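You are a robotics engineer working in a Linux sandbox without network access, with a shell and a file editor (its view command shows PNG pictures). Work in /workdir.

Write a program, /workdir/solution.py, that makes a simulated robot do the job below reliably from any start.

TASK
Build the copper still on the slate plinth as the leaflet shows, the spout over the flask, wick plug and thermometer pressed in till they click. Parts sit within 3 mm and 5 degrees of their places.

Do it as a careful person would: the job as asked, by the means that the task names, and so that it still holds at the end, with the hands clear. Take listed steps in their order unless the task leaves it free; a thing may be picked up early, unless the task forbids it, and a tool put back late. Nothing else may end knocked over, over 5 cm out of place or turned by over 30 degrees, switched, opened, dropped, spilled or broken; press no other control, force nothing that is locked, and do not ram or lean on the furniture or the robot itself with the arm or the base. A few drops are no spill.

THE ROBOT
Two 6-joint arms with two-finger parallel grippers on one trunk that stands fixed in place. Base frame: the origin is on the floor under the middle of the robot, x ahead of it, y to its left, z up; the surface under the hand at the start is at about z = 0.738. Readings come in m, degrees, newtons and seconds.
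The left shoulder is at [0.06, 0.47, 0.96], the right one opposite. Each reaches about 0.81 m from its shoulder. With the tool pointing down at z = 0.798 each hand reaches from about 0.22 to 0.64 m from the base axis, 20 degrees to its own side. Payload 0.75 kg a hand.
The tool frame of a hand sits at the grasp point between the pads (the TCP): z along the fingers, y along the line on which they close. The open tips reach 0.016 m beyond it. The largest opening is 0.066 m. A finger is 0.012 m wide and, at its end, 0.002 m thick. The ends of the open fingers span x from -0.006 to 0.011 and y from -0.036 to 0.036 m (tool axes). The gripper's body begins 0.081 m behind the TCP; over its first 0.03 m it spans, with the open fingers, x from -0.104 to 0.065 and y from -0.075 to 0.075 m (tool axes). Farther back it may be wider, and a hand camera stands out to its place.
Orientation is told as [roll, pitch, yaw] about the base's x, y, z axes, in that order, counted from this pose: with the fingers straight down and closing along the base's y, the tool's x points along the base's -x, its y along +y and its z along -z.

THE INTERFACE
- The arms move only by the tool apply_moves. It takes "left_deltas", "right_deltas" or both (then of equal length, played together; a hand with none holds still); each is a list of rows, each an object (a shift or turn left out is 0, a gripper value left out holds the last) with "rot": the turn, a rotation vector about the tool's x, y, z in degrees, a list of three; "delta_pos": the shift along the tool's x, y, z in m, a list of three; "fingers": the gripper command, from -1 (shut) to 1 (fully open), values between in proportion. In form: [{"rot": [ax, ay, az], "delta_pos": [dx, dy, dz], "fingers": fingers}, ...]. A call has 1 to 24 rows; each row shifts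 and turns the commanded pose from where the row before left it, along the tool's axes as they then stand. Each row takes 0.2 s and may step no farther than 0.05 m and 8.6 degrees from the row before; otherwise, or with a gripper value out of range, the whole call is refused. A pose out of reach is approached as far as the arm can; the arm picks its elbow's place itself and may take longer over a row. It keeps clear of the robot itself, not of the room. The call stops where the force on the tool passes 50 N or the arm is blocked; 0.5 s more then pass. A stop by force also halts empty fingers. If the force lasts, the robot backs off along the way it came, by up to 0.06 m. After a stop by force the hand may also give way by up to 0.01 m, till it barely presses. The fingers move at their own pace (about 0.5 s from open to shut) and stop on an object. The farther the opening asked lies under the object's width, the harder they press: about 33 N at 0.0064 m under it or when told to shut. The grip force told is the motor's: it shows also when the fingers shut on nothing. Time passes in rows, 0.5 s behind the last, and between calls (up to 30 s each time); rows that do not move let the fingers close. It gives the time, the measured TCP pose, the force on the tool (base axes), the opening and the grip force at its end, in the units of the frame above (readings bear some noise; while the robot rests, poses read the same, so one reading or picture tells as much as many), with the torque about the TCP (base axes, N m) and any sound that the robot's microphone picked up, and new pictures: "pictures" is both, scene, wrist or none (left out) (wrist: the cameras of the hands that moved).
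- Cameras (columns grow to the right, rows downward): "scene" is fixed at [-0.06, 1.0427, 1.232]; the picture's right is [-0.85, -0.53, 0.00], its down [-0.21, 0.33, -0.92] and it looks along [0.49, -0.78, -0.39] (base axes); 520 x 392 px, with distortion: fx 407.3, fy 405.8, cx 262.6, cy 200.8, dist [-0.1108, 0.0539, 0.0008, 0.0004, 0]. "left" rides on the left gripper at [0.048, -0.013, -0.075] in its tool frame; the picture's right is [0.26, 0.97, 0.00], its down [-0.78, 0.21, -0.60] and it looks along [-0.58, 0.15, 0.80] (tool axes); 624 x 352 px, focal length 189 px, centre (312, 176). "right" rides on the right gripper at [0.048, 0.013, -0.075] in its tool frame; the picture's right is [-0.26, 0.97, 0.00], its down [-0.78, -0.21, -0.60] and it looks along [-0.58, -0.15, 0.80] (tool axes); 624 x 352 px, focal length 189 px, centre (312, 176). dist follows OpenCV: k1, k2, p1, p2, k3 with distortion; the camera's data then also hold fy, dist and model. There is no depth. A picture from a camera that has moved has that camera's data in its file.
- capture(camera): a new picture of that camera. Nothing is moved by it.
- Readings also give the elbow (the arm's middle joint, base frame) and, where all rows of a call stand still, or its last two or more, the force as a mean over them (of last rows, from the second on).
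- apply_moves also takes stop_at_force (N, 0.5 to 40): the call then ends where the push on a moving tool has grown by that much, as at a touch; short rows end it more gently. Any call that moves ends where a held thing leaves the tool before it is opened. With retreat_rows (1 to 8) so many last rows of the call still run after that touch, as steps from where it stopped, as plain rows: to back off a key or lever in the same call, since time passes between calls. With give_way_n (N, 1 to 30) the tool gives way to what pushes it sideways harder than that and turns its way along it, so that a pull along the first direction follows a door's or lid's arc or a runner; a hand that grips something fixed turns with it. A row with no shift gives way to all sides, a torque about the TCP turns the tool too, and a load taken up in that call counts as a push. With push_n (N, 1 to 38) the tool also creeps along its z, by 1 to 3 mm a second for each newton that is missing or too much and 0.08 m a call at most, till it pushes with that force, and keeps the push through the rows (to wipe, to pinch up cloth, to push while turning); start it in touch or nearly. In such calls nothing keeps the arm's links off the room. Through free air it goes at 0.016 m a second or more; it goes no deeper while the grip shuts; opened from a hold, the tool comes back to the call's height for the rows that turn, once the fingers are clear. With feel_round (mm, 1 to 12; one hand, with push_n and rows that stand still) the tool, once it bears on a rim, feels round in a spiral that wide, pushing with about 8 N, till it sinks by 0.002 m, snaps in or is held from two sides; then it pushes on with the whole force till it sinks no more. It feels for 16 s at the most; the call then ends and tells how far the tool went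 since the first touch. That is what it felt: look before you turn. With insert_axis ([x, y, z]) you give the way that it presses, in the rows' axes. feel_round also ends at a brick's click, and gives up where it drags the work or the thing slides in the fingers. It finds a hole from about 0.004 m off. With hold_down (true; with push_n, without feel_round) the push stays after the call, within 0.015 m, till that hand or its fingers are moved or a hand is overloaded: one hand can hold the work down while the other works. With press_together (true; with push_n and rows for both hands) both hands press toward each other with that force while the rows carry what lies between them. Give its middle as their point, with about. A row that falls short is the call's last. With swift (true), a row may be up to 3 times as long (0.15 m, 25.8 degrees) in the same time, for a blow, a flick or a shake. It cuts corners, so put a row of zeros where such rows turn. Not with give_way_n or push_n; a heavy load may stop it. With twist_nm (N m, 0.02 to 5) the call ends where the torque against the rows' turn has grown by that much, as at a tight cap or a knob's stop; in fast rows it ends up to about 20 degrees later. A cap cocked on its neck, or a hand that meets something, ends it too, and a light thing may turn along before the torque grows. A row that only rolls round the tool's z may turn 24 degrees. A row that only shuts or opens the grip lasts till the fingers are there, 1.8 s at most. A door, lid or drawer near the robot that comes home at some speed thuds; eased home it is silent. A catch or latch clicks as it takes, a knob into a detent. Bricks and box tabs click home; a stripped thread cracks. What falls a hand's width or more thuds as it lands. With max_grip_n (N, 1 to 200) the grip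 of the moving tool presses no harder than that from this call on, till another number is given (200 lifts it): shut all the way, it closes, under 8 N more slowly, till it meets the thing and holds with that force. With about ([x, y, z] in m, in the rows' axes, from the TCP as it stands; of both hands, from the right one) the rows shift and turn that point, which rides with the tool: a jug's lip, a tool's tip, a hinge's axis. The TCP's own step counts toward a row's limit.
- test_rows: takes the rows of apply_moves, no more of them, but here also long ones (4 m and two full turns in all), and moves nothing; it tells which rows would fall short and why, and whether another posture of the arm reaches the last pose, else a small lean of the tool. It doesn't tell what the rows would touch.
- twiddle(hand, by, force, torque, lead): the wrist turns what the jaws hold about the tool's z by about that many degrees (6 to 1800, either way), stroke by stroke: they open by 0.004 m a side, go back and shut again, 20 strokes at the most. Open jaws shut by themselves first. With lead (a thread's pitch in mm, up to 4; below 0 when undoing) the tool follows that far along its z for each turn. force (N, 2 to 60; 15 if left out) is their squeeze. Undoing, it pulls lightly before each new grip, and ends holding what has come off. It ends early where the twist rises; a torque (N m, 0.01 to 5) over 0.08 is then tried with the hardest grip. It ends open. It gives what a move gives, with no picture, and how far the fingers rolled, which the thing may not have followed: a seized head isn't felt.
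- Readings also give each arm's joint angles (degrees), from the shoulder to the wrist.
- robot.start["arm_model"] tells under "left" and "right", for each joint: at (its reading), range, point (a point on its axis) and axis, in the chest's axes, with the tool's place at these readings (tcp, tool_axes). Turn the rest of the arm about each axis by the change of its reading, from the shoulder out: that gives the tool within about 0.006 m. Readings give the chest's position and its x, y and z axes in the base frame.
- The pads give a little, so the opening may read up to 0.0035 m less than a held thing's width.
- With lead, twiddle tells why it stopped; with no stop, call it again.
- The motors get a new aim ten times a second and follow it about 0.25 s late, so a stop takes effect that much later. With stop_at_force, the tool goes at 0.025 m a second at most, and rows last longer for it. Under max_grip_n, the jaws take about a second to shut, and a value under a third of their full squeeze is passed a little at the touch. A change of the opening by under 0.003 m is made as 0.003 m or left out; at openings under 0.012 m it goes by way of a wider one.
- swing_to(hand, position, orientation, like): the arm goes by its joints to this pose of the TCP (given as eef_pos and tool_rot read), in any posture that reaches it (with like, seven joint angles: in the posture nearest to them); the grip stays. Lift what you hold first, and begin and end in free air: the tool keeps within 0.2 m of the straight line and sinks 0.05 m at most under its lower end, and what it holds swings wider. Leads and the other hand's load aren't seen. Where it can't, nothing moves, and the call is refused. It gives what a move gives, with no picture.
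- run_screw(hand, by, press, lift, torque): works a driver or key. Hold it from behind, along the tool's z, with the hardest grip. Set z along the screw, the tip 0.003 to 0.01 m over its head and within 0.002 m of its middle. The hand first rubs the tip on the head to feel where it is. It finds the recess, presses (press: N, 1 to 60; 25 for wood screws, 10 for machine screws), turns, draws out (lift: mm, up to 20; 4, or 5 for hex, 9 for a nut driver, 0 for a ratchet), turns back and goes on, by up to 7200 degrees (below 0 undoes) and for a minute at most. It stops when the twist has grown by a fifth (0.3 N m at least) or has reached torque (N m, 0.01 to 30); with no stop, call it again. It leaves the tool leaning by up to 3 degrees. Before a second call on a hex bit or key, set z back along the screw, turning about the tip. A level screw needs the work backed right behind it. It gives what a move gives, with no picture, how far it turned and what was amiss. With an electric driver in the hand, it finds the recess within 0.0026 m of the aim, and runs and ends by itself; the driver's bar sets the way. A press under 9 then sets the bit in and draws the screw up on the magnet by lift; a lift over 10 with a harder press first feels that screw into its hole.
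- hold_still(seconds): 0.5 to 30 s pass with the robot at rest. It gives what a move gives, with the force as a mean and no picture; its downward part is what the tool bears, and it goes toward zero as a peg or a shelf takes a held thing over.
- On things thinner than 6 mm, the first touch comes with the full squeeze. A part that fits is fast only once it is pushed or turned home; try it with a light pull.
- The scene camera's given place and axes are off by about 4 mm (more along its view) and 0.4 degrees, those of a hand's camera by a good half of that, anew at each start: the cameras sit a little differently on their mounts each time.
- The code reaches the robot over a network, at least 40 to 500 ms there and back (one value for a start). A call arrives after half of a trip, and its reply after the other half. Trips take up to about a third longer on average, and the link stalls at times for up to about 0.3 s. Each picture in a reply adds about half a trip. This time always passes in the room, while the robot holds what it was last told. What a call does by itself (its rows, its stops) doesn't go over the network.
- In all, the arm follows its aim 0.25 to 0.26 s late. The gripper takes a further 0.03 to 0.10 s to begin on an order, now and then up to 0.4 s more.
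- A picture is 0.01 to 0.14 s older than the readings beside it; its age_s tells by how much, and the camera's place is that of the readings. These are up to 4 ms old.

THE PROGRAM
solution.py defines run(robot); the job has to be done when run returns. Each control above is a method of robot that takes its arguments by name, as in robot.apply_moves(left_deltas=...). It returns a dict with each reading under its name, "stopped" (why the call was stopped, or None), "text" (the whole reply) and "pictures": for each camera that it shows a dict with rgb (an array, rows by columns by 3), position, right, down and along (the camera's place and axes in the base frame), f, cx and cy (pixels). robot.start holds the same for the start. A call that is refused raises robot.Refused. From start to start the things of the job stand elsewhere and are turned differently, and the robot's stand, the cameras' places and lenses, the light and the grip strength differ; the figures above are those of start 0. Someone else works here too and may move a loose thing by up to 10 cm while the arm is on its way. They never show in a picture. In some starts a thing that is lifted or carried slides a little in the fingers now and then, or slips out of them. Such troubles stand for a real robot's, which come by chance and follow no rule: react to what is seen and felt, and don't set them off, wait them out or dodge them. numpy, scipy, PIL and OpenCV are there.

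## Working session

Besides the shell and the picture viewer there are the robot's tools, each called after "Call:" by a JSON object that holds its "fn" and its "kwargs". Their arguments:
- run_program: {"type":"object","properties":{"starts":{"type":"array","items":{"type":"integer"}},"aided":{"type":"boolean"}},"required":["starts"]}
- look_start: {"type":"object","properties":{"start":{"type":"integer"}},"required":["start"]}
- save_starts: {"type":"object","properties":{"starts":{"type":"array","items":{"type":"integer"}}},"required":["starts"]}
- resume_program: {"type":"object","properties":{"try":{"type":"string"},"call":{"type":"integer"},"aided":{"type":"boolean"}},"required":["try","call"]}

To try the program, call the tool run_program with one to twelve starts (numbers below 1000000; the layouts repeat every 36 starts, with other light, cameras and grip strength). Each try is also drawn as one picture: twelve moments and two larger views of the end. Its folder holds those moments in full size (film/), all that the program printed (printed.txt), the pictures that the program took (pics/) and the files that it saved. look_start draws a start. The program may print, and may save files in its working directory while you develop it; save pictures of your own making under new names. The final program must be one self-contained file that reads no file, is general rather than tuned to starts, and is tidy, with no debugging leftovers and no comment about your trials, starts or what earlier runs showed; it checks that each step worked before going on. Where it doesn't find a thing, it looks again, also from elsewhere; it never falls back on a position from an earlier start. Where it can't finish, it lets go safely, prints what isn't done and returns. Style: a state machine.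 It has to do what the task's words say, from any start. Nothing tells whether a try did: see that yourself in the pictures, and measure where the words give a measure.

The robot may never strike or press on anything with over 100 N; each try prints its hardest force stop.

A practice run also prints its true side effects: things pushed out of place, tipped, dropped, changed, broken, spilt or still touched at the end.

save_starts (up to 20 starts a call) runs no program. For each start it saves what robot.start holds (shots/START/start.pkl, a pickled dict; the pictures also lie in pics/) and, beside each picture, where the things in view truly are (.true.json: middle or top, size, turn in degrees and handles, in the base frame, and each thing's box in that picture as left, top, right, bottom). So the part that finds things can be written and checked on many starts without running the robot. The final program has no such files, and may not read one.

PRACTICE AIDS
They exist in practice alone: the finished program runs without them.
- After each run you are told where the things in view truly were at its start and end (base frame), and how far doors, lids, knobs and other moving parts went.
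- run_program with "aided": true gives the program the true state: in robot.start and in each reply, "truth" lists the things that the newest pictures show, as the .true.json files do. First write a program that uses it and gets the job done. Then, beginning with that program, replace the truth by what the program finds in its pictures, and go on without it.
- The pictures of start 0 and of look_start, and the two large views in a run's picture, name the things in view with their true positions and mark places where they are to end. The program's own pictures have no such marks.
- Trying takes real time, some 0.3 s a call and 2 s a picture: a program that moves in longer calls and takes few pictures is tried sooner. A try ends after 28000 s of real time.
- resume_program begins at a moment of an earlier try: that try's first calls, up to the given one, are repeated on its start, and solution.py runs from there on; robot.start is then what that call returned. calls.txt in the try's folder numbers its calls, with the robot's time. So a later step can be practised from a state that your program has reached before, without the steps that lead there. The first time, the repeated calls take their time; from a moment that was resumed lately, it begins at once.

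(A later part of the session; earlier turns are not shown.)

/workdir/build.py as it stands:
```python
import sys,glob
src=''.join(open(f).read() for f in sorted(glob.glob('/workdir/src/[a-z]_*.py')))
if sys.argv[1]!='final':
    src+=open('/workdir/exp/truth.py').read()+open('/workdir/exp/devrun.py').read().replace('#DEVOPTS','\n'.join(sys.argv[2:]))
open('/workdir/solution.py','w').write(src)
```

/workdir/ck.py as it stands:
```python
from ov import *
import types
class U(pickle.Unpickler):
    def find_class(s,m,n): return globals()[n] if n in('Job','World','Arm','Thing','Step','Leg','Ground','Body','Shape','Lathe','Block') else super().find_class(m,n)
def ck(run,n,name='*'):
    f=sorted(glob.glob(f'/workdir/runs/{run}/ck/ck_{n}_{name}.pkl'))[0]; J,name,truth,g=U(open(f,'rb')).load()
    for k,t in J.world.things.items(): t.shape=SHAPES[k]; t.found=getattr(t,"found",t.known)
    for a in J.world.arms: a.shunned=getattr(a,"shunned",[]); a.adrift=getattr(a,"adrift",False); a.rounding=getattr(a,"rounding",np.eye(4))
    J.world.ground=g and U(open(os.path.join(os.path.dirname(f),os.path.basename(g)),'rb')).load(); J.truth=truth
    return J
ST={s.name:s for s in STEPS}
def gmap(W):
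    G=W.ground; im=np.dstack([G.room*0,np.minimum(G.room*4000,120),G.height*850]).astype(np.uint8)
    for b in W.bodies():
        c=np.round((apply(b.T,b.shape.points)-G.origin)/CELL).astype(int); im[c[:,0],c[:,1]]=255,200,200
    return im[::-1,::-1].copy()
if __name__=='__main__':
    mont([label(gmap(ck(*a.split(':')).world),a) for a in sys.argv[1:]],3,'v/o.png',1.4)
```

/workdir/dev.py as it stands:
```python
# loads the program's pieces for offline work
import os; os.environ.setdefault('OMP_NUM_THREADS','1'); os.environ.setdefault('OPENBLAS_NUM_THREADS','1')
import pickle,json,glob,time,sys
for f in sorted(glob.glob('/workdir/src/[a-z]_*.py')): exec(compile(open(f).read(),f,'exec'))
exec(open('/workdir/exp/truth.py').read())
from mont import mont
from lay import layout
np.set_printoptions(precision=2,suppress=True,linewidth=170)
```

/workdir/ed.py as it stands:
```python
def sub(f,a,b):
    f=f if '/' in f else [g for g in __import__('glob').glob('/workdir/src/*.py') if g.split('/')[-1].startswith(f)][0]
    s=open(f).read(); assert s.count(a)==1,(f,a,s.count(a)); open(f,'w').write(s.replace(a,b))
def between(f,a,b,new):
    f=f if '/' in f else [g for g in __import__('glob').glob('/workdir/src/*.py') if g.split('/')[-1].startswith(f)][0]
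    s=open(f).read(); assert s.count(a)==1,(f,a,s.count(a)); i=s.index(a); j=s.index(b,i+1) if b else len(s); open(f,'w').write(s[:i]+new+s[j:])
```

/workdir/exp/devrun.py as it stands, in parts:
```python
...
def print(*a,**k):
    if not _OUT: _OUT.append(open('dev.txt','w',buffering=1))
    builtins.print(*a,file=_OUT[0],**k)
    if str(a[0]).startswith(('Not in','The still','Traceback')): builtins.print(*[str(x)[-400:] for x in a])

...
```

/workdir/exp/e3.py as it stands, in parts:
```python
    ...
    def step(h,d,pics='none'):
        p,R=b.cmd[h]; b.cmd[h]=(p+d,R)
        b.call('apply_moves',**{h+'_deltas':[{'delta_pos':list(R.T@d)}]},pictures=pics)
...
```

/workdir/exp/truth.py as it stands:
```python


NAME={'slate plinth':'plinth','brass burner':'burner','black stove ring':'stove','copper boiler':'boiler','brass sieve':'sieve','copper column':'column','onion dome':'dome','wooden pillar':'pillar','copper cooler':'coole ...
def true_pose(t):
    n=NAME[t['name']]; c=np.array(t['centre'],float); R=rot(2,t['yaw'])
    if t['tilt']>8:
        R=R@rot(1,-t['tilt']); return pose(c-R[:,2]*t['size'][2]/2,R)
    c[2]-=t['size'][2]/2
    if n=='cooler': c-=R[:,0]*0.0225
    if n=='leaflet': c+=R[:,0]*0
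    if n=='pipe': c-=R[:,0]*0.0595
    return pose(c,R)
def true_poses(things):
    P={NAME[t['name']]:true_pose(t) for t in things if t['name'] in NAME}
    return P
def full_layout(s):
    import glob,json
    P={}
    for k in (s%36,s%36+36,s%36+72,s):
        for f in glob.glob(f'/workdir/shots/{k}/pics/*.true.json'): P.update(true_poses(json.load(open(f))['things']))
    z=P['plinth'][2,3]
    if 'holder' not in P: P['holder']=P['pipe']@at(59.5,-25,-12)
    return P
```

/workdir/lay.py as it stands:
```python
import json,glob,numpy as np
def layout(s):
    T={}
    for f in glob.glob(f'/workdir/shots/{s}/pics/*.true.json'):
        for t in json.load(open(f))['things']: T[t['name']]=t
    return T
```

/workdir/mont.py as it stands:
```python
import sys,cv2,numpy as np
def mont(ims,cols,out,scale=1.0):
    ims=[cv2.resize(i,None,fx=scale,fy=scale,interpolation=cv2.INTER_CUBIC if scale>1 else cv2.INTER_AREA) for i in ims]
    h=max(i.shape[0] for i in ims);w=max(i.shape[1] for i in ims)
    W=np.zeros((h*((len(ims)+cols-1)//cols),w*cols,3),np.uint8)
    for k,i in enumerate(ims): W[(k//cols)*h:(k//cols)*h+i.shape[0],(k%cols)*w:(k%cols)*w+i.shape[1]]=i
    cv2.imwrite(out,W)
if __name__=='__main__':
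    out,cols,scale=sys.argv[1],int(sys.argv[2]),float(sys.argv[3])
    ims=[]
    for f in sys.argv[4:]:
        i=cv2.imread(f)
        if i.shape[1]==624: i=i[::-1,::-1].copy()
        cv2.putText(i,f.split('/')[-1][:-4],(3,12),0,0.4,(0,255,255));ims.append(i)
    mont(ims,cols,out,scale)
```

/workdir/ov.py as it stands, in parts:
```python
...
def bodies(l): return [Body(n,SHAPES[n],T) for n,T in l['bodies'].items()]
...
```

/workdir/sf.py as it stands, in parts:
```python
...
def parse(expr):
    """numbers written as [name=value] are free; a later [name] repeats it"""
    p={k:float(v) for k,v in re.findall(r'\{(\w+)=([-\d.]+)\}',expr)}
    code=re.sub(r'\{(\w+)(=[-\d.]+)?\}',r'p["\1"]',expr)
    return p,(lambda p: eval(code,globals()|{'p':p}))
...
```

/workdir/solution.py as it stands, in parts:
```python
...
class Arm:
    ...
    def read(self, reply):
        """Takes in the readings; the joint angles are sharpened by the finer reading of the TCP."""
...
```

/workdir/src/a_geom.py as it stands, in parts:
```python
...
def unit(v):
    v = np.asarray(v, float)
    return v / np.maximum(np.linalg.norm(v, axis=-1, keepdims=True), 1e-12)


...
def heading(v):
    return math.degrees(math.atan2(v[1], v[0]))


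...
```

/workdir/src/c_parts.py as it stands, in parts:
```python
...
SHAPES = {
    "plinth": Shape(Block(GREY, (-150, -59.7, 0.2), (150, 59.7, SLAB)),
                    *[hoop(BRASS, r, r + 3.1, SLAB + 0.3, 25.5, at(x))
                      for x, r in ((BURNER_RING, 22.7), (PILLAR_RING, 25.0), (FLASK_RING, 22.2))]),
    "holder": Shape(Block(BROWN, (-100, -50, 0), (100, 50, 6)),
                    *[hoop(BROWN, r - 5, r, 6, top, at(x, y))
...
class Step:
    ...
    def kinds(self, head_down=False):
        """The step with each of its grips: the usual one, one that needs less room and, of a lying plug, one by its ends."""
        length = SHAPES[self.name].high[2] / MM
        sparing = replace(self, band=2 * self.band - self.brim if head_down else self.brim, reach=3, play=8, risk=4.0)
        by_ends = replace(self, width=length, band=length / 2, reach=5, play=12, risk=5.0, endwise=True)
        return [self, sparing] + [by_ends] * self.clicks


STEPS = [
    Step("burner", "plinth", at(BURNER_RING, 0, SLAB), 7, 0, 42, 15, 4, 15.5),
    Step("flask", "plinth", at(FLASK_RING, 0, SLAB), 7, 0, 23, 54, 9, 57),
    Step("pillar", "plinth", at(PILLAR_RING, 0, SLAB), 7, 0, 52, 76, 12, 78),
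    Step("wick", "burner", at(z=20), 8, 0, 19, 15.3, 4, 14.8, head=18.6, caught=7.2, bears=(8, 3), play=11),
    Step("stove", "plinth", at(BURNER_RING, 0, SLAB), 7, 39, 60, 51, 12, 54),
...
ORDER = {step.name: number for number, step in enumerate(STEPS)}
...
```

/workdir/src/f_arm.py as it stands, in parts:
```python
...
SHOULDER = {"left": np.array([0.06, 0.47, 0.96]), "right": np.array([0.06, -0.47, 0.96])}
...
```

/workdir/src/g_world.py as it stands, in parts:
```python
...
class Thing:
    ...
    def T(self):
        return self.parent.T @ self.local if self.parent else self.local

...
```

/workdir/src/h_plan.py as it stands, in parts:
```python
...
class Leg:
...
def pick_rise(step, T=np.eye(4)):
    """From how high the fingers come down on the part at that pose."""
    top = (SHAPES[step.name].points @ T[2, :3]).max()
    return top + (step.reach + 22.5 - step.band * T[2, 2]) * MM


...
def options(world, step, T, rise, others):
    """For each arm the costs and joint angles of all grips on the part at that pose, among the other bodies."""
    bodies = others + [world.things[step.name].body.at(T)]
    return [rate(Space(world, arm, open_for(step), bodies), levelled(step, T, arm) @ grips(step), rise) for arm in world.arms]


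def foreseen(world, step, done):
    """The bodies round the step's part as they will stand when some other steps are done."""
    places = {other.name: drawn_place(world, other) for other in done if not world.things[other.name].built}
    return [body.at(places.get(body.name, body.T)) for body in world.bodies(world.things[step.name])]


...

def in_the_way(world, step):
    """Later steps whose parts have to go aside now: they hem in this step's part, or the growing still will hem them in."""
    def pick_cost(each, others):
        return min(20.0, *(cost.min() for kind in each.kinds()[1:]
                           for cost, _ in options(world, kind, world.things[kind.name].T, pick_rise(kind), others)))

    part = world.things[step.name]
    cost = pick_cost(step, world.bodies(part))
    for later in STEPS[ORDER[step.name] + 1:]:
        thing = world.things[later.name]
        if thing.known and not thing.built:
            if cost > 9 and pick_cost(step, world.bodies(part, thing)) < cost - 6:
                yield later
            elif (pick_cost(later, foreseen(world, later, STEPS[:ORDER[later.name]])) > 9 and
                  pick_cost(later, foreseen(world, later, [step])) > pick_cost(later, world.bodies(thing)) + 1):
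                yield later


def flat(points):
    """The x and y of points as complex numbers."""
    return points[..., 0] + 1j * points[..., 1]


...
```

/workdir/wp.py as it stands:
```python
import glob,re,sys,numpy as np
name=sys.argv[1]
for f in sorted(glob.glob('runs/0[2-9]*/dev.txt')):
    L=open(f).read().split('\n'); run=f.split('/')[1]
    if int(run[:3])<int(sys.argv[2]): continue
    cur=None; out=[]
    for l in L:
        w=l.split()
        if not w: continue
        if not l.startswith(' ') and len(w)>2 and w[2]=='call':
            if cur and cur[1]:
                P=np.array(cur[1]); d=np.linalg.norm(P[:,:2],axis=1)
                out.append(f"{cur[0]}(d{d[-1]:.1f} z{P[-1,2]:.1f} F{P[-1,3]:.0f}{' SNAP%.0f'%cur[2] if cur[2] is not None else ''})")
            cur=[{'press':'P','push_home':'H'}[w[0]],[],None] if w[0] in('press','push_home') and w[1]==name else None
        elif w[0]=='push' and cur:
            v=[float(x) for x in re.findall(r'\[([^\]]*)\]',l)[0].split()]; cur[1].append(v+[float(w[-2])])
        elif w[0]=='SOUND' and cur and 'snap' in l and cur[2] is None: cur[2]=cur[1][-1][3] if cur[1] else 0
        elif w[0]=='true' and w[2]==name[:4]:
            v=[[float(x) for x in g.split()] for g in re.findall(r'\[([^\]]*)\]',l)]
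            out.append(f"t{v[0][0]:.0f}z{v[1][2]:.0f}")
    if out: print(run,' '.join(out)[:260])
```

```bash
cd /workdir && ./ds.sh 056_start214 | cut -c1-900; ls runs/056_start214/ck | grep -E "_4[0-9][0-9]_" | tr '\n' ' '; cat > z.py <<'E'
from ck import *
J=ck('056_start214',461,'choose'); W=J.world
for b in W.bodies(): print(b.name,(b.T[:3,3]*1e3).round(),round(heading(b.T[:3,0])),end='; ')
st=ST['sieve']; t=W.things['sieve']
print([np.linalg.norm((t.T[:3,3]-a.shoulder)[:2]) for a in W.arms])
for wo in ([],['boiler'],['boiler','stove'],['pillar'],['flask'],['holder','pipe'],['plinth'],list(SHAPES)):
    o=W.bodies(t,*[W.things[n] for n in wo])
    print(wo[:3],[[round(float(c.min()),1) for c,_ in options(W,k,t.T,pick_rise(k),o)] for k in st.kinds()])
E
python z.py
```

```text
== 056_start214
surv@8 no-colu no-siev no-wick insp@52 | burn@58Lc2 | flas@114Rc1 | pill@166Rc1 | wick@222Rc5 t4 s0.0z2 p1.5 e1.2 push@278 snap297 | stov@306Lc2 | boil@356Lc2 | siev@406Lc5 <TROUBLE 412 approach the sieve is not where it was> surv@414 <TROUBLE 461 choose no grip takes the sieve to its place> surv@461 <TROUBLE 505 choose no grip takes the sieve to its place> surv@505 <TROUBLE 549 choose no grip takes the sieve to its place> <Not in place: sieve, column, dome, cooler, coil, pipe, thermometer> <VERDICT sieve 120.7 z-130.0 t0 y-0; column 208.3 z-140.5 t0 y-0; dome 265.0 z-180.5 t0 y-0; cooler 380.3 z-94.2 t0 y-105; coil 315.2 z-105.2 t0 y-0; pipe 316.9 z-178.5 t0>
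ck_401_release.pkl ck_404_check.pkl ck_406_approach.pkl ck_406_choose.pkl ck_412_recover.pkl ck_414_survey.pkl ck_461_calibrate.pkl ck_461_choose.pkl ck_461_recover.pkl ck_461_review.pkl ck_461_search.pkl ck_461_survey.pkl plinth [493. -28. 740.] -90; holder [ 550. -311.  741.] -88; burner [494.  57. 760.] 80; flask [ 493. -136.  760.] 17; pillar [493. -63. 760.] 16; wick [494.  57. 780.] -90; stove [494.  56. 760.] 13; boiler [493.  56. 811.] -116; sieve [614.  42. 740.] 0; column [349. 207. 740.] 0; dome [491. 322. 740.] 0; cooler [ 380. -427.  740.] 164; coil [ 682. -316.  740.] 0; pipe [ 573. -250.  752.] -88; thermometer [ 352. -125.  740.] 0; [np.float64(0.699822736285789), np.float64(0.7529432395218895)]
[] [[inf, inf], [inf, inf]]
['boiler'] [[2.1, inf], [2.0, inf]]
['boiler', 'stove'] [[1.5, inf], [1.9, inf]]
['pillar'] [[inf, inf], [inf, inf]]
['flask'] [[inf, inf], [inf, inf]]
['holder', 'pipe'] [[inf, inf], [inf, inf]]
['plinth'] [[inf, inf], [inf, inf]]
['plinth', 'holder', 'burner'] [[1.5, inf], [1.9, inf]]
```

```bash
cd /workdir && cat > e.py <<'E'
from ed import *
sub('h_','''def in_the_way(world, step):
    """Later steps whose parts have to go aside now: they hem in this step's part, or the growing still will hem them in."""
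''','''def piles(world):
    """Each tall part that is built in, the latest first, with the parts that stand on it."""
    built = [world.things[step.name] for step in STEPS[ORDER["pillar"]:] if world.things[step.name].built and not step.clicks]
    return [[thing for thing in built[k:] if thing.name == "pipe" or np.linalg.norm((thing.T - built[k].T)[:2, 3]) < 0.01]
            for k in reversed(range(len(built)))]


def in_the_way(world, step):
    """Other steps whose parts have to go aside now: they hem in a part, or the growing still will hem them in."""
''')
between('h_','''    for later in STEPS[ORDER[step.name] + 1:]:
        thing = world.things[later.name]''','''def flat(points):''','''    for later in STEPS[ORDER[step.name] + 1:] + [step]:
        thing = world.things[later.name]
        if not thing.known or thing.built:
            continue
        if cost > 9 and pick_cost(step, world.bodies(part, thing)) < cost - 6:
            yield later
        elif pick_cost(later, foreseen(world, later, STEPS[:ORDER[later.name]])) > 9:
            now = pick_cost(later, world.bodies(thing))
            if pick_cost(later, foreseen(world, later, [step])) > now + 1:
                yield later
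            elif now > 19:
                yield from (STEPS[ORDER[pile[-1].name]] for pile in piles(world) if pick_cost(later, world.bodies(thing, *pile)) < 9)


''')
E
cat ed.py; python e.py; grep -n -A32 "^def in_the_way" src/h_plan.py | tail -14; python build.py dev "DEV['stop']=('column','approach')" "DEV['resume']='/workdir/runs/056_start214/ck/ck_461_choose.pkl'"
```

```text
def sub(f,a,b):
    f=f if '/' in f else [g for g in __import__('glob').glob('/workdir/src/*.py') if g.split('/')[-1].startswith(f)][0]
    s=open(f).read(); assert s.count(a)==1,(f,a,s.count(a)); open(f,'w').write(s.replace(a,b))
def between(f,a,b,new):
    f=f if '/' in f else [g for g in __import__('glob').glob('/workdir/src/*.py') if g.split('/')[-1].startswith(f)][0]
    s=open(f).read(); assert s.count(a)==1,(f,a,s.count(a)); i=s.index(a); j=s.index(b,i+1) if b else len(s); open(f,'w').write(s[:i]+new+s[j:])
322-                yield from (STEPS[ORDER[pile[-1].name]] for pile in piles(world) if pick_cost(later, world.bodies(thing, *pile)) < 9)
323-
324-
325-def flat(points):
326-    """The x and y of points as complex numbers."""
327-    return points[..., 0] + 1j * points[..., 1]
328-
329-
330-def towed(places, rings, shifts):
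331-    """The plinth's places (middle and direction, both flat) after each ring was pulled by each shift; it trails behind."""
332-    middle, way, rings = places[..., 0, None, None], places[..., 1, None, None], rings[:, None]
333-    pin = middle + rings * way + shifts
334-    for _ in range(6):
335-        way = way * np.exp(1j * (shifts / way).imag * rings / (DRAG_RADIUS ** 2 + rings ** 2) / 6)
```

Call:
{"fn": "resume_program", "kwargs": {"try": "056_start214", "call": 461, "aided": true}}

```text
start 214: the program ran to its end; ended at 944 s after 184 calls; force stops 0; side effects: none; picture: runs/059_start214/film.png
truly, at the start (base frame, m): slate plinth middle [0.49, -0.035, 0.756], turned -91.0 degrees; brass burner middle [0.268, 0.208, 0.756], turned 0.0 degrees; black stove ring middle [0.331, 0.039, 0.771], turned -40.0 degrees; copper boiler middle [0.29, 0.397, 0.782], turned 95.0 degrees; brass sieve middle [0.678, 0.104, 0.76], turned 98.0 degrees; copper column middle [0.348, 0.202, 0.767], turned 146.0 degrees; onion dome middle [0.491, 0.315, 0.774], turned -119.0 degrees; wooden pillar middle [0.322, -0.338, 0.783], turned 89.0 degrees; copper cooler middle [0.351, -0.426, 0.784], turned 164.0 degrees; cooling coil middle [0.675, -0.324, 0.789], turned -169.0 degrees; receiving flask middle [0.429, -0.323, 0.773], turned 76.0 degrees; swan neck pipe middle [0.569, -0.317, 0.795], turned -88.0 degrees; wick plug middle [0.322, -0.269, 0.752], turned -131.0 degrees; round thermometer middle [0.347, -0.129, 0.756], turned 142.0 degrees; pipe holder middle [0.544, -0.318, 0.775], turned -88.0 degrees; knurled spindle middle [0.396, 0.515, 0.793], turned -87.0 degrees
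truly, at the end (base frame, m): slate plinth middle [0.489, -0.035, 0.756], turned -91.0 degrees; brass burner middle [0.492, 0.05, 0.776], turned 84.0 degrees; black stove ring middle [0.49, 0.051, 0.791], turned -27.0 degrees; copper boiler middle [0.491, 0.05, 0.852], turned -25.0 degrees; brass sieve middle [0.492, 0.05, 0.89], turned 52.0 degrees; copper column middle [0.348, 0.202, 0.767], turned 146.0 degrees; onion dome middle [0.491, 0.315, 0.774], turned -119.0 degrees; wooden pillar middle [0.489, -0.07, 0.803], turned 105.0 degrees; copper cooler middle [0.351, -0.426, 0.784], turned 164.0 degrees; cooling coil middle [0.675, -0.324, 0.789], turned -169.0 degrees; receiving flask middle [0.488, -0.143, 0.793], turned 91.0 degrees; swan neck pipe middle [0.569, -0.317, 0.795], turned -88.0 degrees; round thermometer middle [0.347, -0.129, 0.756], turned 142.0 degrees; pipe holder middle [0.544, -0.318, 0.775], turned -88.0 degrees; leaflet middle [0.66, 0.411, 0.875], turned -82.0 degrees
Not in place: column, dome, cooler, coil, pipe, thermometer
VERDICT column 208.3 z-140.5 t0 y-0; dome 265.0 z-180.5 t0 y-0; cooler 380.3 z-94.2 t0 y-105; coil 315.2 z-105.2 t0 y-0; pipe 316.9 z-178.5 t0 y3; thermometer 229.4 z-259.5 t0 y-0;
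```

```bash
cd /workdir && ./ds.sh 059_start214 | cut -c1-900
```

```text
== 059_start214

boil@461L>tc4 | siev@494L>tc5 | boil@528Lc1 | siev@586Lc1 | colu@642Lc2 <Not in place: column, dome, cooler, coil, pipe, thermometer> <VERDICT column 208.3 z-140.5 t0 y-0; dome 265.0 z-180.5 t0 y-0; cooler 380.3 z-94.2 t0 y-105; coil 315.2 z-105.2 t0 y-0; pipe 316.9 z-178.5 t0 y3; thermometer 229.4 z-259>
```

```bash
cd /workdir && python build.py dev && python -c "import ast;ast.parse(open('solution.py').read())"
```

```text
(no output)
```

Call:
{"fn": "run_program", "kwargs": {"starts": [213,216,219,220,221], "aided": true}}

```text
start 213: the program ran to its end; ended at 1482 s after 966 calls; force stops 0; side effects: none; picture: runs/060_start213/film.png
truly, at the start (base frame, m): slate plinth middle [0.519, -0.099, 0.75], turned -85.0 degrees; brass burner middle [0.408, 0.125, 0.75], turned 70.0 degrees; black stove ring middle [0.379, -0.161, 0.765], turned -96.0 degrees; copper boiler middle [0.502, 0.29, 0.776], turned -104.0 degrees; brass sieve middle [0.327, -0.04, 0.754], turned -70.0 degrees; copper column middle [0.539, 0.164, 0.761], turned -19.0 degrees; onion dome middle [0.353, 0.249, 0.768], turned 105.0 degrees; wooden pillar middle [0.387, -0.539, 0.777], turned 52.0 degrees; copper cooler middle [0.348, -0.269, 0.778], turned 75.0 degrees; cooling coil middle [0.663, -0.35, 0.783], turned 144.0 degrees; receiving flask middle [0.339, -0.46, 0.767], turned 94.0 degrees; swan neck pipe middle [0.547, -0.394, 0.789], turned -106.0 degrees; wick plug middle [0.626, -0.208, 0.746], turned -107.0 degrees; round thermometer middle [0.296, -0.384, 0.75], turned 179.0 degrees; knurled spindle middle [0.492, 0.419, 0.787], turned -93.0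 degrees; black hand wheel middle [0.407, 0.431, 0.752], turned -93.0 degrees
truly, at the end (base frame, m): slate plinth middle [0.533, -0.041, 0.75], turned -85.0 degrees; brass burner middle [0.525, 0.044, 0.77], turned 35.0 degrees; black stove ring middle [0.526, 0.044, 0.785], turned -23.0 degrees; copper boiler middle [0.526, 0.044, 0.846], turned -124.0 degrees; copper column middle [0.526, 0.045, 0.901], turned -30.0 degrees; onion dome middle [0.527, 0.045, 0.948], turned 6.0 degrees; wooden pillar middle [0.537, -0.075, 0.797], turned 106.0 degrees; copper cooler middle [0.539, -0.098, 0.872], turned -83.0 degrees; cooling coil middle [0.537, -0.074, 0.888], turned 173.0 degrees; receiving flask middle [0.543, -0.148, 0.787], turned 127.0 degrees; swan neck pipe middle [0.532, -0.013, 0.967], turned -85.0 degrees; round thermometer middle [0.527, 0.046, 1.009], turned 155.0 degrees; black thumb nut middle [0.412, 0.509, 0.753], turned -93.0 degrees; black hand wheel middle [0.407, 0.431, 0.752], turned -93.0 degrees; knurled spindle middle [0.492, 0.419, 0.787], turned -93.0 degrees; black thumb nut middle [0.416, 0.574, 0.753], turned -93.0 degrees
The still is built.
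VERDICT cooler 0.3 z-0.2 t0 y2; pipe 2.9 z-0.5 t0 y0; thermometer 2.7 z-0.5 t0 y-0;

start 216: the program ran to its end; ended at 1718 s after 919 calls; force stops 0; side effects: none; picture: runs/060_start216/film.png
truly, at the start (base frame, m): slate plinth middle [0.447, 0.115, 0.751], turned -83.0 degrees; brass burner middle [0.295, 0.131, 0.752], turned -52.0 degrees; black stove ring middle [0.443, 0.381, 0.767], turned 27.0 degrees; copper boiler middle [0.438, 0.53, 0.778], turned -123.0 degrees; brass sieve middle [0.538, 0.298, 0.755], turned -127.0 degrees; copper column middle [0.307, 0.298, 0.763], turned 91.0 degrees; onion dome middle [0.3, 0.399, 0.77], turned 26.0 degrees; wooden pillar middle [0.319, -0.113, 0.779], turned 178.0 degrees; copper cooler middle [0.266, 0.009, 0.779], turned 108.0 degrees; cooling coil middle [0.357, -0.198, 0.785], turned -99.0 degrees; receiving flask middle [0.436, -0.308, 0.769], turned 161.0 degrees; swan neck pipe middle [0.63, -0.15, 0.79], turned -77.0 degrees; wick plug middle [0.558, -0.162, 0.755], turned -29.0 degrees; round thermometer middle [0.613, -0.029, 0.751], turned -104.0 degrees; leaflet middle [0.664, 0.532, 0.87], turned -83.0 degrees; knurled spindle middle [0.341, 0.636, 0.788], turned -83.0 degrees
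truly, at the end (base frame, m): slate plinth middle [0.446, 0.115, 0.751], turned -83.0 degrees; brass burner middle [0.436, 0.2, 0.772], turned -32.0 degrees; black stove ring middle [0.437, 0.199, 0.787], turned 5.0 degrees; copper boiler middle [0.437, 0.199, 0.848], turned -168.0 degrees; copper column middle [0.436, 0.199, 0.903], turned 90.0 degrees; onion dome middle [0.437, 0.199, 0.95], turned 7.0 degrees; wooden pillar middle [0.451, 0.08, 0.799], turned -161.0 degrees; copper cooler middle [0.454, 0.058, 0.873], turned -84.0 degrees; cooling coil middle [0.453, 0.08, 0.89], turned -146.0 degrees; receiving flask middle [0.46, 0.008, 0.789], turned -170.0 degrees; swan neck pipe middle [0.445, 0.141, 0.968], turned -82.0 degrees; round thermometer middle [0.436, 0.2, 1.01], turned -92.0 degrees; knurled spindle middle [0.341, 0.636, 0.788], turned -83.0 degrees; black hand wheel middle [0.256, 0.633, 0.754], turned -83.0 degrees; brass spacer middle [0.333, 0.71, 0.768], turned -83.0 degrees; black thumb nut middle [0.247, 0.711, 0.755], turned -83.0 degrees
The still is built.
VERDICT sieve 2.7 z-0.0 t0 y-0; coil 2.7 z0.8 t0 y-0;

start 219: the program ran to its end; ended at 1713 s after 920 calls; force stops 0; side effects: none; picture: runs/060_start219/film.png
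truly, at the start (base frame, m): slate plinth middle [0.627, -0.101, 0.748], turned 12.0 degrees; brass burner middle [0.564, 0.164, 0.749], turned 154.0 degrees; black stove ring middle [0.382, -0.036, 0.764], turned -109.0 degrees; copper boiler middle [0.486, 0.278, 0.775], turned 123.0 degrees; brass sieve middle [0.304, 0.08, 0.752], turned 146.0 degrees; copper column middle [0.443, 0.131, 0.76], turned -9.0 degrees; onion dome middle [0.325, 0.228, 0.767], turned 170.0 degrees; wooden pillar middle [0.378, -0.273, 0.776], turned -18.0 degrees; copper cooler middle [0.289, -0.425, 0.776], turned -119.0 degrees; cooling coil middle [0.387, -0.133, 0.782], turned 47.0 degrees; receiving flask middle [0.408, -0.371, 0.766], turned -174.0 degrees; swan neck pipe middle [0.569, -0.349, 0.788], turned -64.0 degrees; wick plug middle [0.55, -0.466, 0.752], turned 78.0 degrees; round thermometer middle [0.415, -0.486, 0.748], turned -60.0 degrees; pipe holder middle [0.546, -0.36, 0.768], turned -64.0 degrees; knurled spindle middle [0.433, 0.476, 0.785], turned -91.0 degrees
truly, at the end (base frame, m): slate plinth middle [0.591, -0.121, 0.748], turned -15.0 degrees; brass burner middle [0.509, -0.098, 0.769], turned 103.0 degrees; black stove ring middle [0.509, -0.099, 0.784], turned -122.0 degrees; copper boiler middle [0.509, -0.098, 0.845], turned 162.0 degrees; copper column middle [0.51, -0.099, 0.9], turned 37.0 degrees; onion dome middle [0.51, -0.098, 0.947], turned -125.0 degrees; wooden pillar middle [0.625, -0.13, 0.796], turned 64.0 degrees; copper cooler middle [0.647, -0.135, 0.87], turned -15.0 degrees; cooling coil middle [0.626, -0.129, 0.887], turned -14.0 degrees; receiving flask middle [0.694, -0.15, 0.786], turned 110.0 degrees; swan neck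 pipe middle [0.568, -0.113, 0.966], turned -15.0 degrees; round thermometer middle [0.511, -0.097, 1.008], turned 79.0 degrees; knurled spindle middle [0.433, 0.476, 0.785], turned -91.0 degrees; black hand wheel middle [0.348, 0.484, 0.751], turned -91.0 degrees; black thumb nut middle [0.349, 0.562, 0.752], turned -91.0 degrees; brass spacer middle [0.434, 0.551, 0.765], turned -91.0 degrees
The still is built.
VERDICT pipe 2.1 z0.5 t0 y0; thermometer 2.9 z0.5 t0 y0;

start 220: the program ran to its end; ended at 1194 s after 849 calls; force stops 0; side effects: none; picture: runs/060_start220/film.png
truly, at the start (base frame, m): slate plinth middle [0.367, 0.005, 0.751], turned -90.0 degrees; brass burner middle [0.348, 0.339, 0.751], turned -160.0 degrees; black stove ring middle [0.492, 0.033, 0.766], turned -39.0 degrees; copper boiler middle [0.422, 0.467, 0.777], turned 4.0 degrees; brass sieve middle [0.198, -0.066, 0.755], turned 34.0 degrees; copper column middle [0.365, 0.242, 0.762], turned -26.0 degrees; onion dome middle [0.274, 0.219, 0.769], turned -63.0 degrees; wooden pillar middle [0.53, -0.112, 0.778], turned -62.0 degrees; copper cooler middle [0.276, -0.39, 0.779], turned -16.0 degrees; cooling coil middle [0.218, 0.1, 0.784], turned 51.0 degrees; receiving flask middle [0.211, -0.164, 0.768], turned -30.0 degrees; swan neck pipe middle [0.429, -0.316, 0.79], turned -89.0 degrees; wick plug middle [0.42, -0.43, 0.746], turned 3.0 degrees; round thermometer middle [0.513, -0.201, 0.751], turned 139.0 degrees; leaflet middle [0.616, 0.342, 0.87], turned -90.0 degrees; pipe holder middle [0.404, -0.317, 0.77], turned -89.0 degrees
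truly, at the end (base frame, m): slate plinth middle [0.367, 0.005, 0.751], turned -90.0 degrees; brass burner middle [0.366, 0.09, 0.771], turned 174.0 degrees; black stove ring middle [0.366, 0.09, 0.786], turned -45.0 degrees; copper boiler middle [0.366, 0.091, 0.847], turned -47.0 degrees; copper column middle [0.366, 0.091, 0.902], turned -41.0 degrees; onion dome middle [0.367, 0.091, 0.949], turned -66.0 degrees; wooden pillar middle [0.367, -0.03, 0.798], turned -44.0 degrees; copper cooler middle [0.368, -0.052, 0.873], turned -89.0 degrees; cooling coil middle [0.367, -0.03, 0.889], turned 31.0 degrees; receiving flask middle [0.366, -0.104, 0.788], turned -38.0 degrees; swan neck pipe middle [0.367, 0.032, 0.968], turned -90.0 degrees; round thermometer middle [0.368, 0.091, 1.01], turned 109.0 degrees; knurled spindle middle [0.32, 0.535, 0.788], turned -90.0 degrees; black hand wheel middle [0.235, 0.541, 0.753], turned -90.0 degrees; brass spacer middle [0.319, 0.61, 0.768], turned -90.0 degrees; peg board middle [0.274, 0.609, 0.763], turned -90.0 degrees
The still is built.
VERDICT sieve 2.2 z0.0 t0 y0;

start 221: the program ran to its end; ended at 1387 s after 969 calls; force stops 0; side effects: none; picture: runs/060_start221/film.png
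truly, at the start (base frame, m): slate plinth middle [0.516, -0.037, 0.762], turned -97.0 degrees; brass burner middle [0.357, 0.086, 0.762], turned -143.0 degrees; black stove ring middle [0.365, 0.232, 0.777], turned -30.0 degrees; copper boiler middle [0.518, 0.4, 0.788], turned -162.0 degrees; brass sieve middle [0.311, -0.05, 0.766], turned -84.0 degrees; copper column middle [0.287, 0.323, 0.773], turned -7.0 degrees; onion dome middle [0.347, 0.438, 0.78], turned 0.0 degrees; wooden pillar middle [0.261, -0.244, 0.789], turned 154.0 degrees; copper cooler middle [0.223, -0.357, 0.79], turned -93.0 degrees; cooling coil middle [0.394, -0.031, 0.795], turned -95.0 degrees; receiving flask middle [0.318, -0.326, 0.78], turned -164.0 degrees; swan neck pipe middle [0.457, -0.341, 0.801], turned -96.0 degrees; wick plug middle [0.585, -0.325, 0.758], turned 116.0 degrees; round thermometer middle [0.387, -0.454, 0.764], turned 174.0 degrees; pipe holder middle [0.432, -0.339, 0.781], turned -96.0 degrees
truly, at the end (base frame, m): slate plinth middle [0.516, -0.037, 0.762], turned -97.0 degrees; brass burner middle [0.526, 0.046, 0.782], turned -127.0 degrees; black stove ring middle [0.525, 0.047, 0.797], turned -101.0 degrees; copper boiler middle [0.526, 0.047, 0.858], turned 172.0 degrees; copper column middle [0.526, 0.046, 0.913], turned 81.0 degrees; onion dome middle [0.526, 0.046, 0.961], turned -149.0 degrees; wooden pillar middle [0.512, -0.072, 0.809], turned 146.0 degrees; copper cooler middle [0.509, -0.095, 0.884], turned -97.0 degrees; cooling coil middle [0.513, -0.073, 0.901], turned -107.0 degrees; receiving flask middle [0.503, -0.145, 0.8], turned -156.0 degrees; swan neck pipe middle [0.519, -0.014, 0.979], turned -96.0 degrees; wick plug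 middle [0.526, 0.046, 0.801], turned -173.0 degrees; round thermometer middle [0.526, 0.045, 1.021], turned -119.0 degrees; knurled spindle middle [0.377, 0.532, 0.799], turned -91.0 degrees; black hand wheel middle [0.292, 0.54, 0.764], turned -91.0 degrees; brass spacer middle [0.378, 0.607, 0.779], turned -91.0 degrees
truly, parts that move: light switch rocker turns from -7 (shut) to 7 (open) degrees: 7 at the start, 7 to 7 on the way, 7 at the end
The still is built.
VERDICT pipe 2.5 z-0.5 t0 y1; thermometer 2.4 z-0.5 t0 y-0;
```

```bash
cd /workdir && ./ds.sh $(ls runs | grep ^060) | cut -c1-1300; python wp.py wick 60; python wp.py thermometer 60
```

```text
== 060_start213
surv@8 no-pill no-wick insp@52 ?wick | burn@60Lc3 <TROUBLE 88 align the plinth is not where it was> put_@88 surv@103 | burn@147Lc2 | flas@198Rc1 | pill@254Rc1 | wick@312R>tc8 | wick@344Lc5 t1 s0.0z9 p0.5 e0.6 push@385 snap408 | stov@415Rc4 | boil@472Lc2 | siev@523Lc2 | colu@571Lc2 | dome@628Lc2 | cool@691Rc4 | coil@743Rc1 retr@792 t0 s1.0 p2.1 e1.3 | pipe@834Rc6 t0 s1.5 p2.1 e1.1 | ther@885Rc4 t1 s0.4z4 p1.9 e2.1 push@935 snap953 t0 s0.4 p2.7 e2.3 <The still is built.> <VERDICT cooler 0.3 z-0.2 t0 y2; pipe 2.9 z-0.5 t0 y0; thermometer 2.7 z-0.5 t0 y-0;>
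== 060_start216
surv@8 no-pipe no-wick insp@52 | burn@59Lc1 | flas@116Rc1 | pill@173Lc1 | wick@225R>tc6 stray wick [-1.1 -0.6 2.3] 5 | wick@261Lc1 t3 s0.0z8 p0.8 e0.4 push@314 snap334 | stov@341Lc2 | boil@401Lc1 | siev@455Lc1 | colu@507Lc1 | dome@565Lc1 | cool@613Lc3 | coil@663Rc3 | pipe@728Rc10 | ther@796R>tc5 | ther@831Lc1 t1 s0.9z6 p2.7 e0.8 push@889 snap908 <The still is built.> <VERDICT sieve 2.7 z-0.0 t0 y-0; coil 2.7 z0.8 t0 y-0;>
== 060_start219
surv@8 no-wick insp@52 | plin@58R>tc5 | plin@86R>tc1 | burn@115L>tc3 | burn@147Rc1 | flas@200Rc4 | pill@255Rc2 | wick@308Rc5 t1 s0.0z4 p0.9 e0.4 push@365 snap383 | stov@391Rc2 | boil@444Lc4 | siev@490Rc1 | colu@542Lc4 | dome@593Lc4 | cool@642Rc5 | coil@698Rc3 retr@745 | pipe@783Rc3 | ther@840Rc2 t1 s0.8z5 p2.3 e1.4 push@888 snap909 t0 s0.8 p2.9 e1.8 <The still is built.> <VERDICT pipe 2.1 z0.5 t0 y0; thermometer 2.9 z0.5 t0 y0;>
== 060_start220
surv@8 no-wick insp@52 | burn@59Lc1 | flas@107Rc1 | pill@160Rc1 | wick@211R>tc8 | wick@243Rc5 t1 s1.4z6 p1.0 e1.1 push@288 snap306 | stov@313Lc2 | boil@361Lc1 | siev@412Rc3 | colu@464Lc1 | dome@519Lc1 t0 s1.0 p2.2 e1.2 | cool@573Rc3 | coil@624Rc1 | pipe@685Rc5 retr@727 t0 s1.5 p0.5 e2.1 | ther@765Rc3 t1 s1.1z6 p1.4 e1.9 push@815 snap838 <The still is built.> <VERDICT sieve 2.2 z0.0 t0 y0;>
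== 060_start221
surv@8 no-ther no-wick insp@52 insp@59 | burn@68Lc2 | flas@123Rc1 | pill@173Rc1 | wick@216Rc6 t1 s0.0z4 p0.5 e0.9 push@265 snap283 | stov@290Lc3 <TROUBLE 294 approach the stove is not where it was> surv@295 | stov@339Lc3 | boil@395Lc2 | siev@453Lc2 t0 s2.0 p1.5 e0.4 | colu@515Lc2 | dome@567Lc3 | cool@618Rc5 | coil@679Rc1 | pipe@740Rc6 | ther@811Rc3 retr@856 retr@876 retr@904 t1 s0.3z6 p1.4 e1.9 push@933 snap957 stray thermometer [ 0.7 -0.7 -1.4] 2 t0 s0.8 p2.4 e1.9 <The still is built.> <VERDICT pipe 2.5 z-0.5 t0 y1; thermometer 2.4 z-0.5 t0 y-0;>
060_start213 t1z9 H(d1.2 z-6.9 F22 SNAP15) t0z0
060_start216 P(d1.1 z6.4 F6) t3z8 H(d1.9 z-7.3 F30 SNAP23) t0z0
060_start219 t1z4 H(d1.1 z-3.8 F24 SNAP0) t0z0
060_start220 t1z6 H(d0.5 z-4.5 F24 SNAP13) t0z0
060_start221 t1z4 H(d0.5 z-4.3 F24 SNAP14) t0z0
060_start213 t1z4 H(d0.4 z-3.8 F26 SNAP0) t0z0
060_start216 P(d1.1 z5.3 F12) t1z6 H(d0.5 z-3.5 F34 SNAP24) t0z0
060_start219 P(d1.8 z5.9 F11) t1z5 H(d1.4 z-5.3 F38 SNAP25) t0z0
060_start220 P(d2.0 z5.7 F10) t1z6 H(d0.3 z-4.2 F40 SNAP23) t0z0
060_start221 P(d1.1 z13.5 F12) P(d0.6 z13.3 F13) P(d0.9 z13.6 F13) P(d1.4 z5.9 F8) t1z6 H(d0.7 z-5.4 F42 SNAP27) t0z-0
```

```bash
cd /workdir && cat exp/truth.py | head -40; cat > fo.py <<'E'
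from dev import *
import re
rows={}
for f in sorted(glob.glob('runs/0[3-9]*/dev.txt')):
    run=f.split('/')[1]; txt=open(f).read()
    if int(run[:3])<int(sys.argv[1]) or 'still is built' not in txt or 'begin' not in txt[:20]: continue
    c=f'cache/fo_{run}.pkl'
    if not os.path.exists(c):
        log=pickle.load(open(f'runs/{run}/log.pkl','rb')); raw={}; hist=[]
        for n,_,_,r in log:
            for t in r.get('truth') or []: raw[t['name']]=t
            hist.append((n,{k:T[:3,3].copy() for k,T in true_poses(raw.values()).items()}))
        pickle.dump((true_poses(raw.values()),hist),open(c,'wb'))
    P,hist=pickle.load(open(c,'rb'))
    def drawn(st):
        b=next((o for o in STEPS if o.name==st.base),None); return (drawn(b) if b else P['plinth'])@st.seat
    for st in STEPS:
        hand=re.findall(rf'approach {st.name} .* (left|right) ',txt)[-1]; d=(P[st.name]-drawn(st))[:2,3]*1e3
        u=unit((P[st.name][:3,3]-SHOULDER[hand])[:2]); x=P['plinth'][:2,0]
        rows.setdefault(st.name,[]).append((d@u,np.cross(np.r_[u,0],np.r_[d,0])[2]*(1 if hand=='left' else -1),d@x,np.cross(np.r_[x,0],np.r_[d,0])[2]))
np.set_printoptions(precision=2)
for n,v in rows.items():
    v=np.array(v); r=np.hypot(v[:,0],v[:,1]); print(f'{n:12}',len(v),'mean arm/plinth',v.mean(0),'sd',v.std(0),f'rms {np.sqrt((r**2).mean()):.2f}',np.sort(r)[-4:])
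E
python fo.py 36
```

```text
NAME={'slate plinth':'plinth','brass burner':'burner','black stove ring':'stove','copper boiler':'boiler','brass sieve':'sieve','copper column':'column','onion dome':'dome','wooden pillar':'pillar','copper cooler':'cooler','cooling coil':'coil','receiving flask':'flask','swan neck pipe':'pipe','wick plug':'wick','round thermometer':'thermometer','pipe holder':'holder'}
def true_pose(t):
    n=NAME[t['name']]; c=np.array(t['centre'],float); R=rot(2,t['yaw'])
    if t['tilt']>8:
        R=R@rot(1,-t['tilt']); return pose(c-R[:,2]*t['size'][2]/2,R)
    c[2]-=t['size'][2]/2
    if n=='cooler': c-=R[:,0]*0.0225
    if n=='leaflet': c+=R[:,0]*0
    if n=='pipe': c-=R[:,0]*0.0595
    return pose(c,R)
def true_poses(things):
    P={NAME[t['name']]:true_pose(t) for t in things if t['name'] in NAME}
    return P
def full_layout(s):
    import glob,json
    P={}
    for k in (s%36,s%36+36,s%36+72,s):
        for f in glob.glob(f'/workdir/shots/{k}/pics/*.true.json'): P.update(true_poses(json.load(open(f))['things']))
    z=P['plinth'][2,3]
    if 'holder' not in P: P['holder']=P['pipe']@at(59.5,-25,-12)
    return P
burner       33 mean arm/plinth [ 0.13 -0.1  -0.01  0.05] sd [0.73 0.76 0.66 0.83] rms 1.07 [1.44 1.47 1.98 2.24]
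flask        33 mean arm/plinth [ 0.07 -0.1  -0.15 -0.1 ] sd [0.79 0.51 0.62 0.69] rms 0.95 [1.69 1.72 1.74 2.25]
pillar       33 mean arm/plinth [ 0.22  0.02 -0.01  0.24] sd [0.62 0.41 0.52 0.52] rms 0.77 [1.17 1.24 1.29 1.71]
wick         33 mean arm/plinth [-0.04  0.03 -0.01  0.05] sd [0.77 0.73 0.66 0.83] rms 1.07 [1.44 1.47 1.98 2.24]
stove        33 mean arm/plinth [-0.05  0.13  0.11  0.11] sd [0.62 0.75 0.53 0.81] rms 0.98 [1.52 1.56 1.64 2.  ]
boiler       33 mean arm/plinth [ 0.03  0.12 -0.05  0.01] sd [0.85 0.75 0.71 0.89] rms 1.14 [1.78 2.24 2.28 2.57]
sieve        33 mean arm/plinth [ 0.46 -0.06  0.12  0.03] sd [1.02 1.07 1.08 1.1 ] rms 1.55 [2.24 2.54 2.73 3.  ]
column       33 mean arm/plinth [ 0.11  0.24 -0.06  0.09] sd [0.77 0.91 0.86 0.87] rms 1.22 [1.84 1.91 1.94 2.24]
dome         33 mean arm/plinth [0.23 0.32 0.05 0.29] sd [0.77 1.04 0.92 0.95] rms 1.35 [1.94 2.   2.07 2.68]
cooler       33 mean arm/plinth [0.25 0.06 0.13 0.24] sd [0.97 0.53 0.63 0.9 ] rms 1.13 [1.9  1.9  1.92 2.07]
coil         33 mean arm/plinth [ 0.57 -0.11 -0.12  0.51] sd [1.13 0.97 0.79 1.29] rms 1.60 [2.56 2.75 2.75 2.97]
pipe         33 mean arm/plinth [ 0.74 -0.16 -0.2   0.39] sd [1.3  1.04 1.21 1.3 ] rms 1.83 [2.64 2.84 2.87 2.98]
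thermometer  33 mean arm/plinth [ 0.84 -0.11  0.08  0.47] sd [1.19 1.09 1.12 1.36] rms 1.83 [2.68 2.72 2.9  2.94]
```

```bash
cd /workdir && cat > fo2.py <<'E'
from dev import *
import re
rows={}
for f in sorted(glob.glob('runs/0[3-9]*/dev.txt')):
    run=f.split('/')[1]; txt=open(f).read(); c=f'cache/fo_{run}.pkl'
    if not os.path.exists(c) or int(run[:3])<int(sys.argv[1]): continue
    P,hist=pickle.load(open(c,'rb')); H=dict(hist); ST={s.name:s for s in STEPS}
    def drawn(st):
        b=next((o for o in STEPS if o.name==st.base),None); return (drawn(b) if b else P['plinth'])@st.seat
    def call(state,name): return int(re.findall(rf'\n{state} {name} call (\d+)',txt)[-1])
    for name in('sieve','dome','cooler','coil','pipe','thermometer'):
        who=name if name in('sieve','thermometer') else 'pipe'
        def frame(who):
            hand=re.findall(rf'approach {who} .* (left|right) ',txt)[-1]; u=unit((P[name][:3,3]-SHOULDER[hand])[:2]); return np.array([u,np.array([-u[1],u[0]])*(1 if hand=='left' else -1)])
        pos=lambda n:(H[n][name]-drawn(ST[name])[:3,3]-H[n]['plinth']+P['plinth'][:3,3])[:2]*1e3
        a,b,e=call('release',name),call('release',name)+5,hist[-1][0]
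        add=lambda k,v: rows.setdefault(name+' '+k,[]).append(v)
        add('held',frame(name)@pos(a)); add('released-held',frame(name)@(pos(b)-pos(a))); add('released',frame(name)@pos(b))
        m=re.findall(rf'true seat {name[:4]} .* pl \[([^\]]*)\] est \[([^\]]*)\]',txt)[-1]; t,es=[np.array([float(x) for x in s.split()]) for s in m]
        add('true-est',frame(name)@(P['plinth'][:2,:2]@(t-es)[:2])); add('est',frame(name)@(P['plinth'][:2,:2]@es[:2]))
        if name in('dome','coil','cooler'): add('by pipe',frame('pipe')@(pos(call('release','pipe')+5)-pos(b)))
        if name in('dome','coil','pipe'): add('by thermo',frame('thermometer')@(pos(e)-pos(call('release','pipe')+5)))
np.set_printoptions(precision=2)
for n,v in rows.items():
    v=np.array(v); print(f'{n:26}',len(v),v.mean(0),'sd',v.std(0))
E
python fo2.py 36
```

```text
sieve held                 33 [ 0.09 -0.12] sd [0.82 0.86]
sieve released-held        33 [0.04 0.05] sd [0.55 0.39]
sieve released             33 [ 0.13 -0.07] sd [0.91 0.96]
sieve true-est             33 [ 0.31 -0.03] sd [0.62 0.73]
sieve est                  33 [-0.18 -0.03] sd [0.71 0.5 ]
dome held                  33 [ 0.67 -0.01] sd [1.04 0.94]
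dome released-held         33 [-0.44 -0.11] sd [0.65 0.56]
dome released              33 [ 0.23 -0.12] sd [0.94 0.9 ]
dome true-est              33 [ 0.15 -0.3 ] sd [0.62 0.74]
dome est                   33 [0.08 0.18] sd [0.76 0.53]
dome by pipe               33 [0.36 0.17] sd [0.86 0.68]
dome by thermo             33 [-0.03 -0.03] sd [0.83 0.5 ]
cooler held                33 [0.83 0.1 ] sd [0.78 0.61]
cooler released-held       33 [-0.61  0.13] sd [0.62 0.5 ]
cooler released            33 [0.22 0.24] sd [0.82 0.61]
cooler true-est            33 [ 0.08 -0.16] sd [0.52 0.49]
cooler est                 33 [0.15 0.39] sd [0.56 0.56]
cooler by pipe             33 [-0.02 -0.25] sd [0.83 0.65]
coil held                  33 [ 0.46 -0.24] sd [1.08 0.76]
coil released-held         33 [-0.05  0.06] sd [0.91 0.79]
coil released              33 [ 0.41 -0.19] sd [1.32 0.9 ]
coil true-est              33 [ 0.25 -0.39] sd [0.75 0.83]
coil est                   33 [0.16 0.2 ] sd [1.05 0.61]
coil by pipe               33 [0.02 0.17] sd [0.91 0.73]
coil by thermo             33 [ 0.05 -0.01] sd [0.71 0.47]
pipe held                  33 [0.79 0.01] sd [1.23 1.03]
pipe released-held         33 [-0.22 -0.01] sd [1.32 0.59]
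pipe released              33 [0.57 0.  ] sd [1.19 0.93]
pipe true-est              33 [ 0.17 -0.02] sd [0.85 0.92]
pipe est                   33 [0.41 0.03] sd [0.78 0.79]
pipe by thermo             33 [ 0.13 -0.12] sd [1.14 0.85]
thermometer held           33 [ 2.13 -0.06] sd [1.6  0.99]
thermometer released-held  33 [-0.9  -0.01] sd [1.35 0.47]
thermometer released       33 [ 1.24 -0.07] sd [1.15 1.1 ]
thermometer true-est       33 [-0.26 -0.18] sd [1.26 0.95]
thermometer est            33 [1.1  0.07] sd [1.39 0.99]
```

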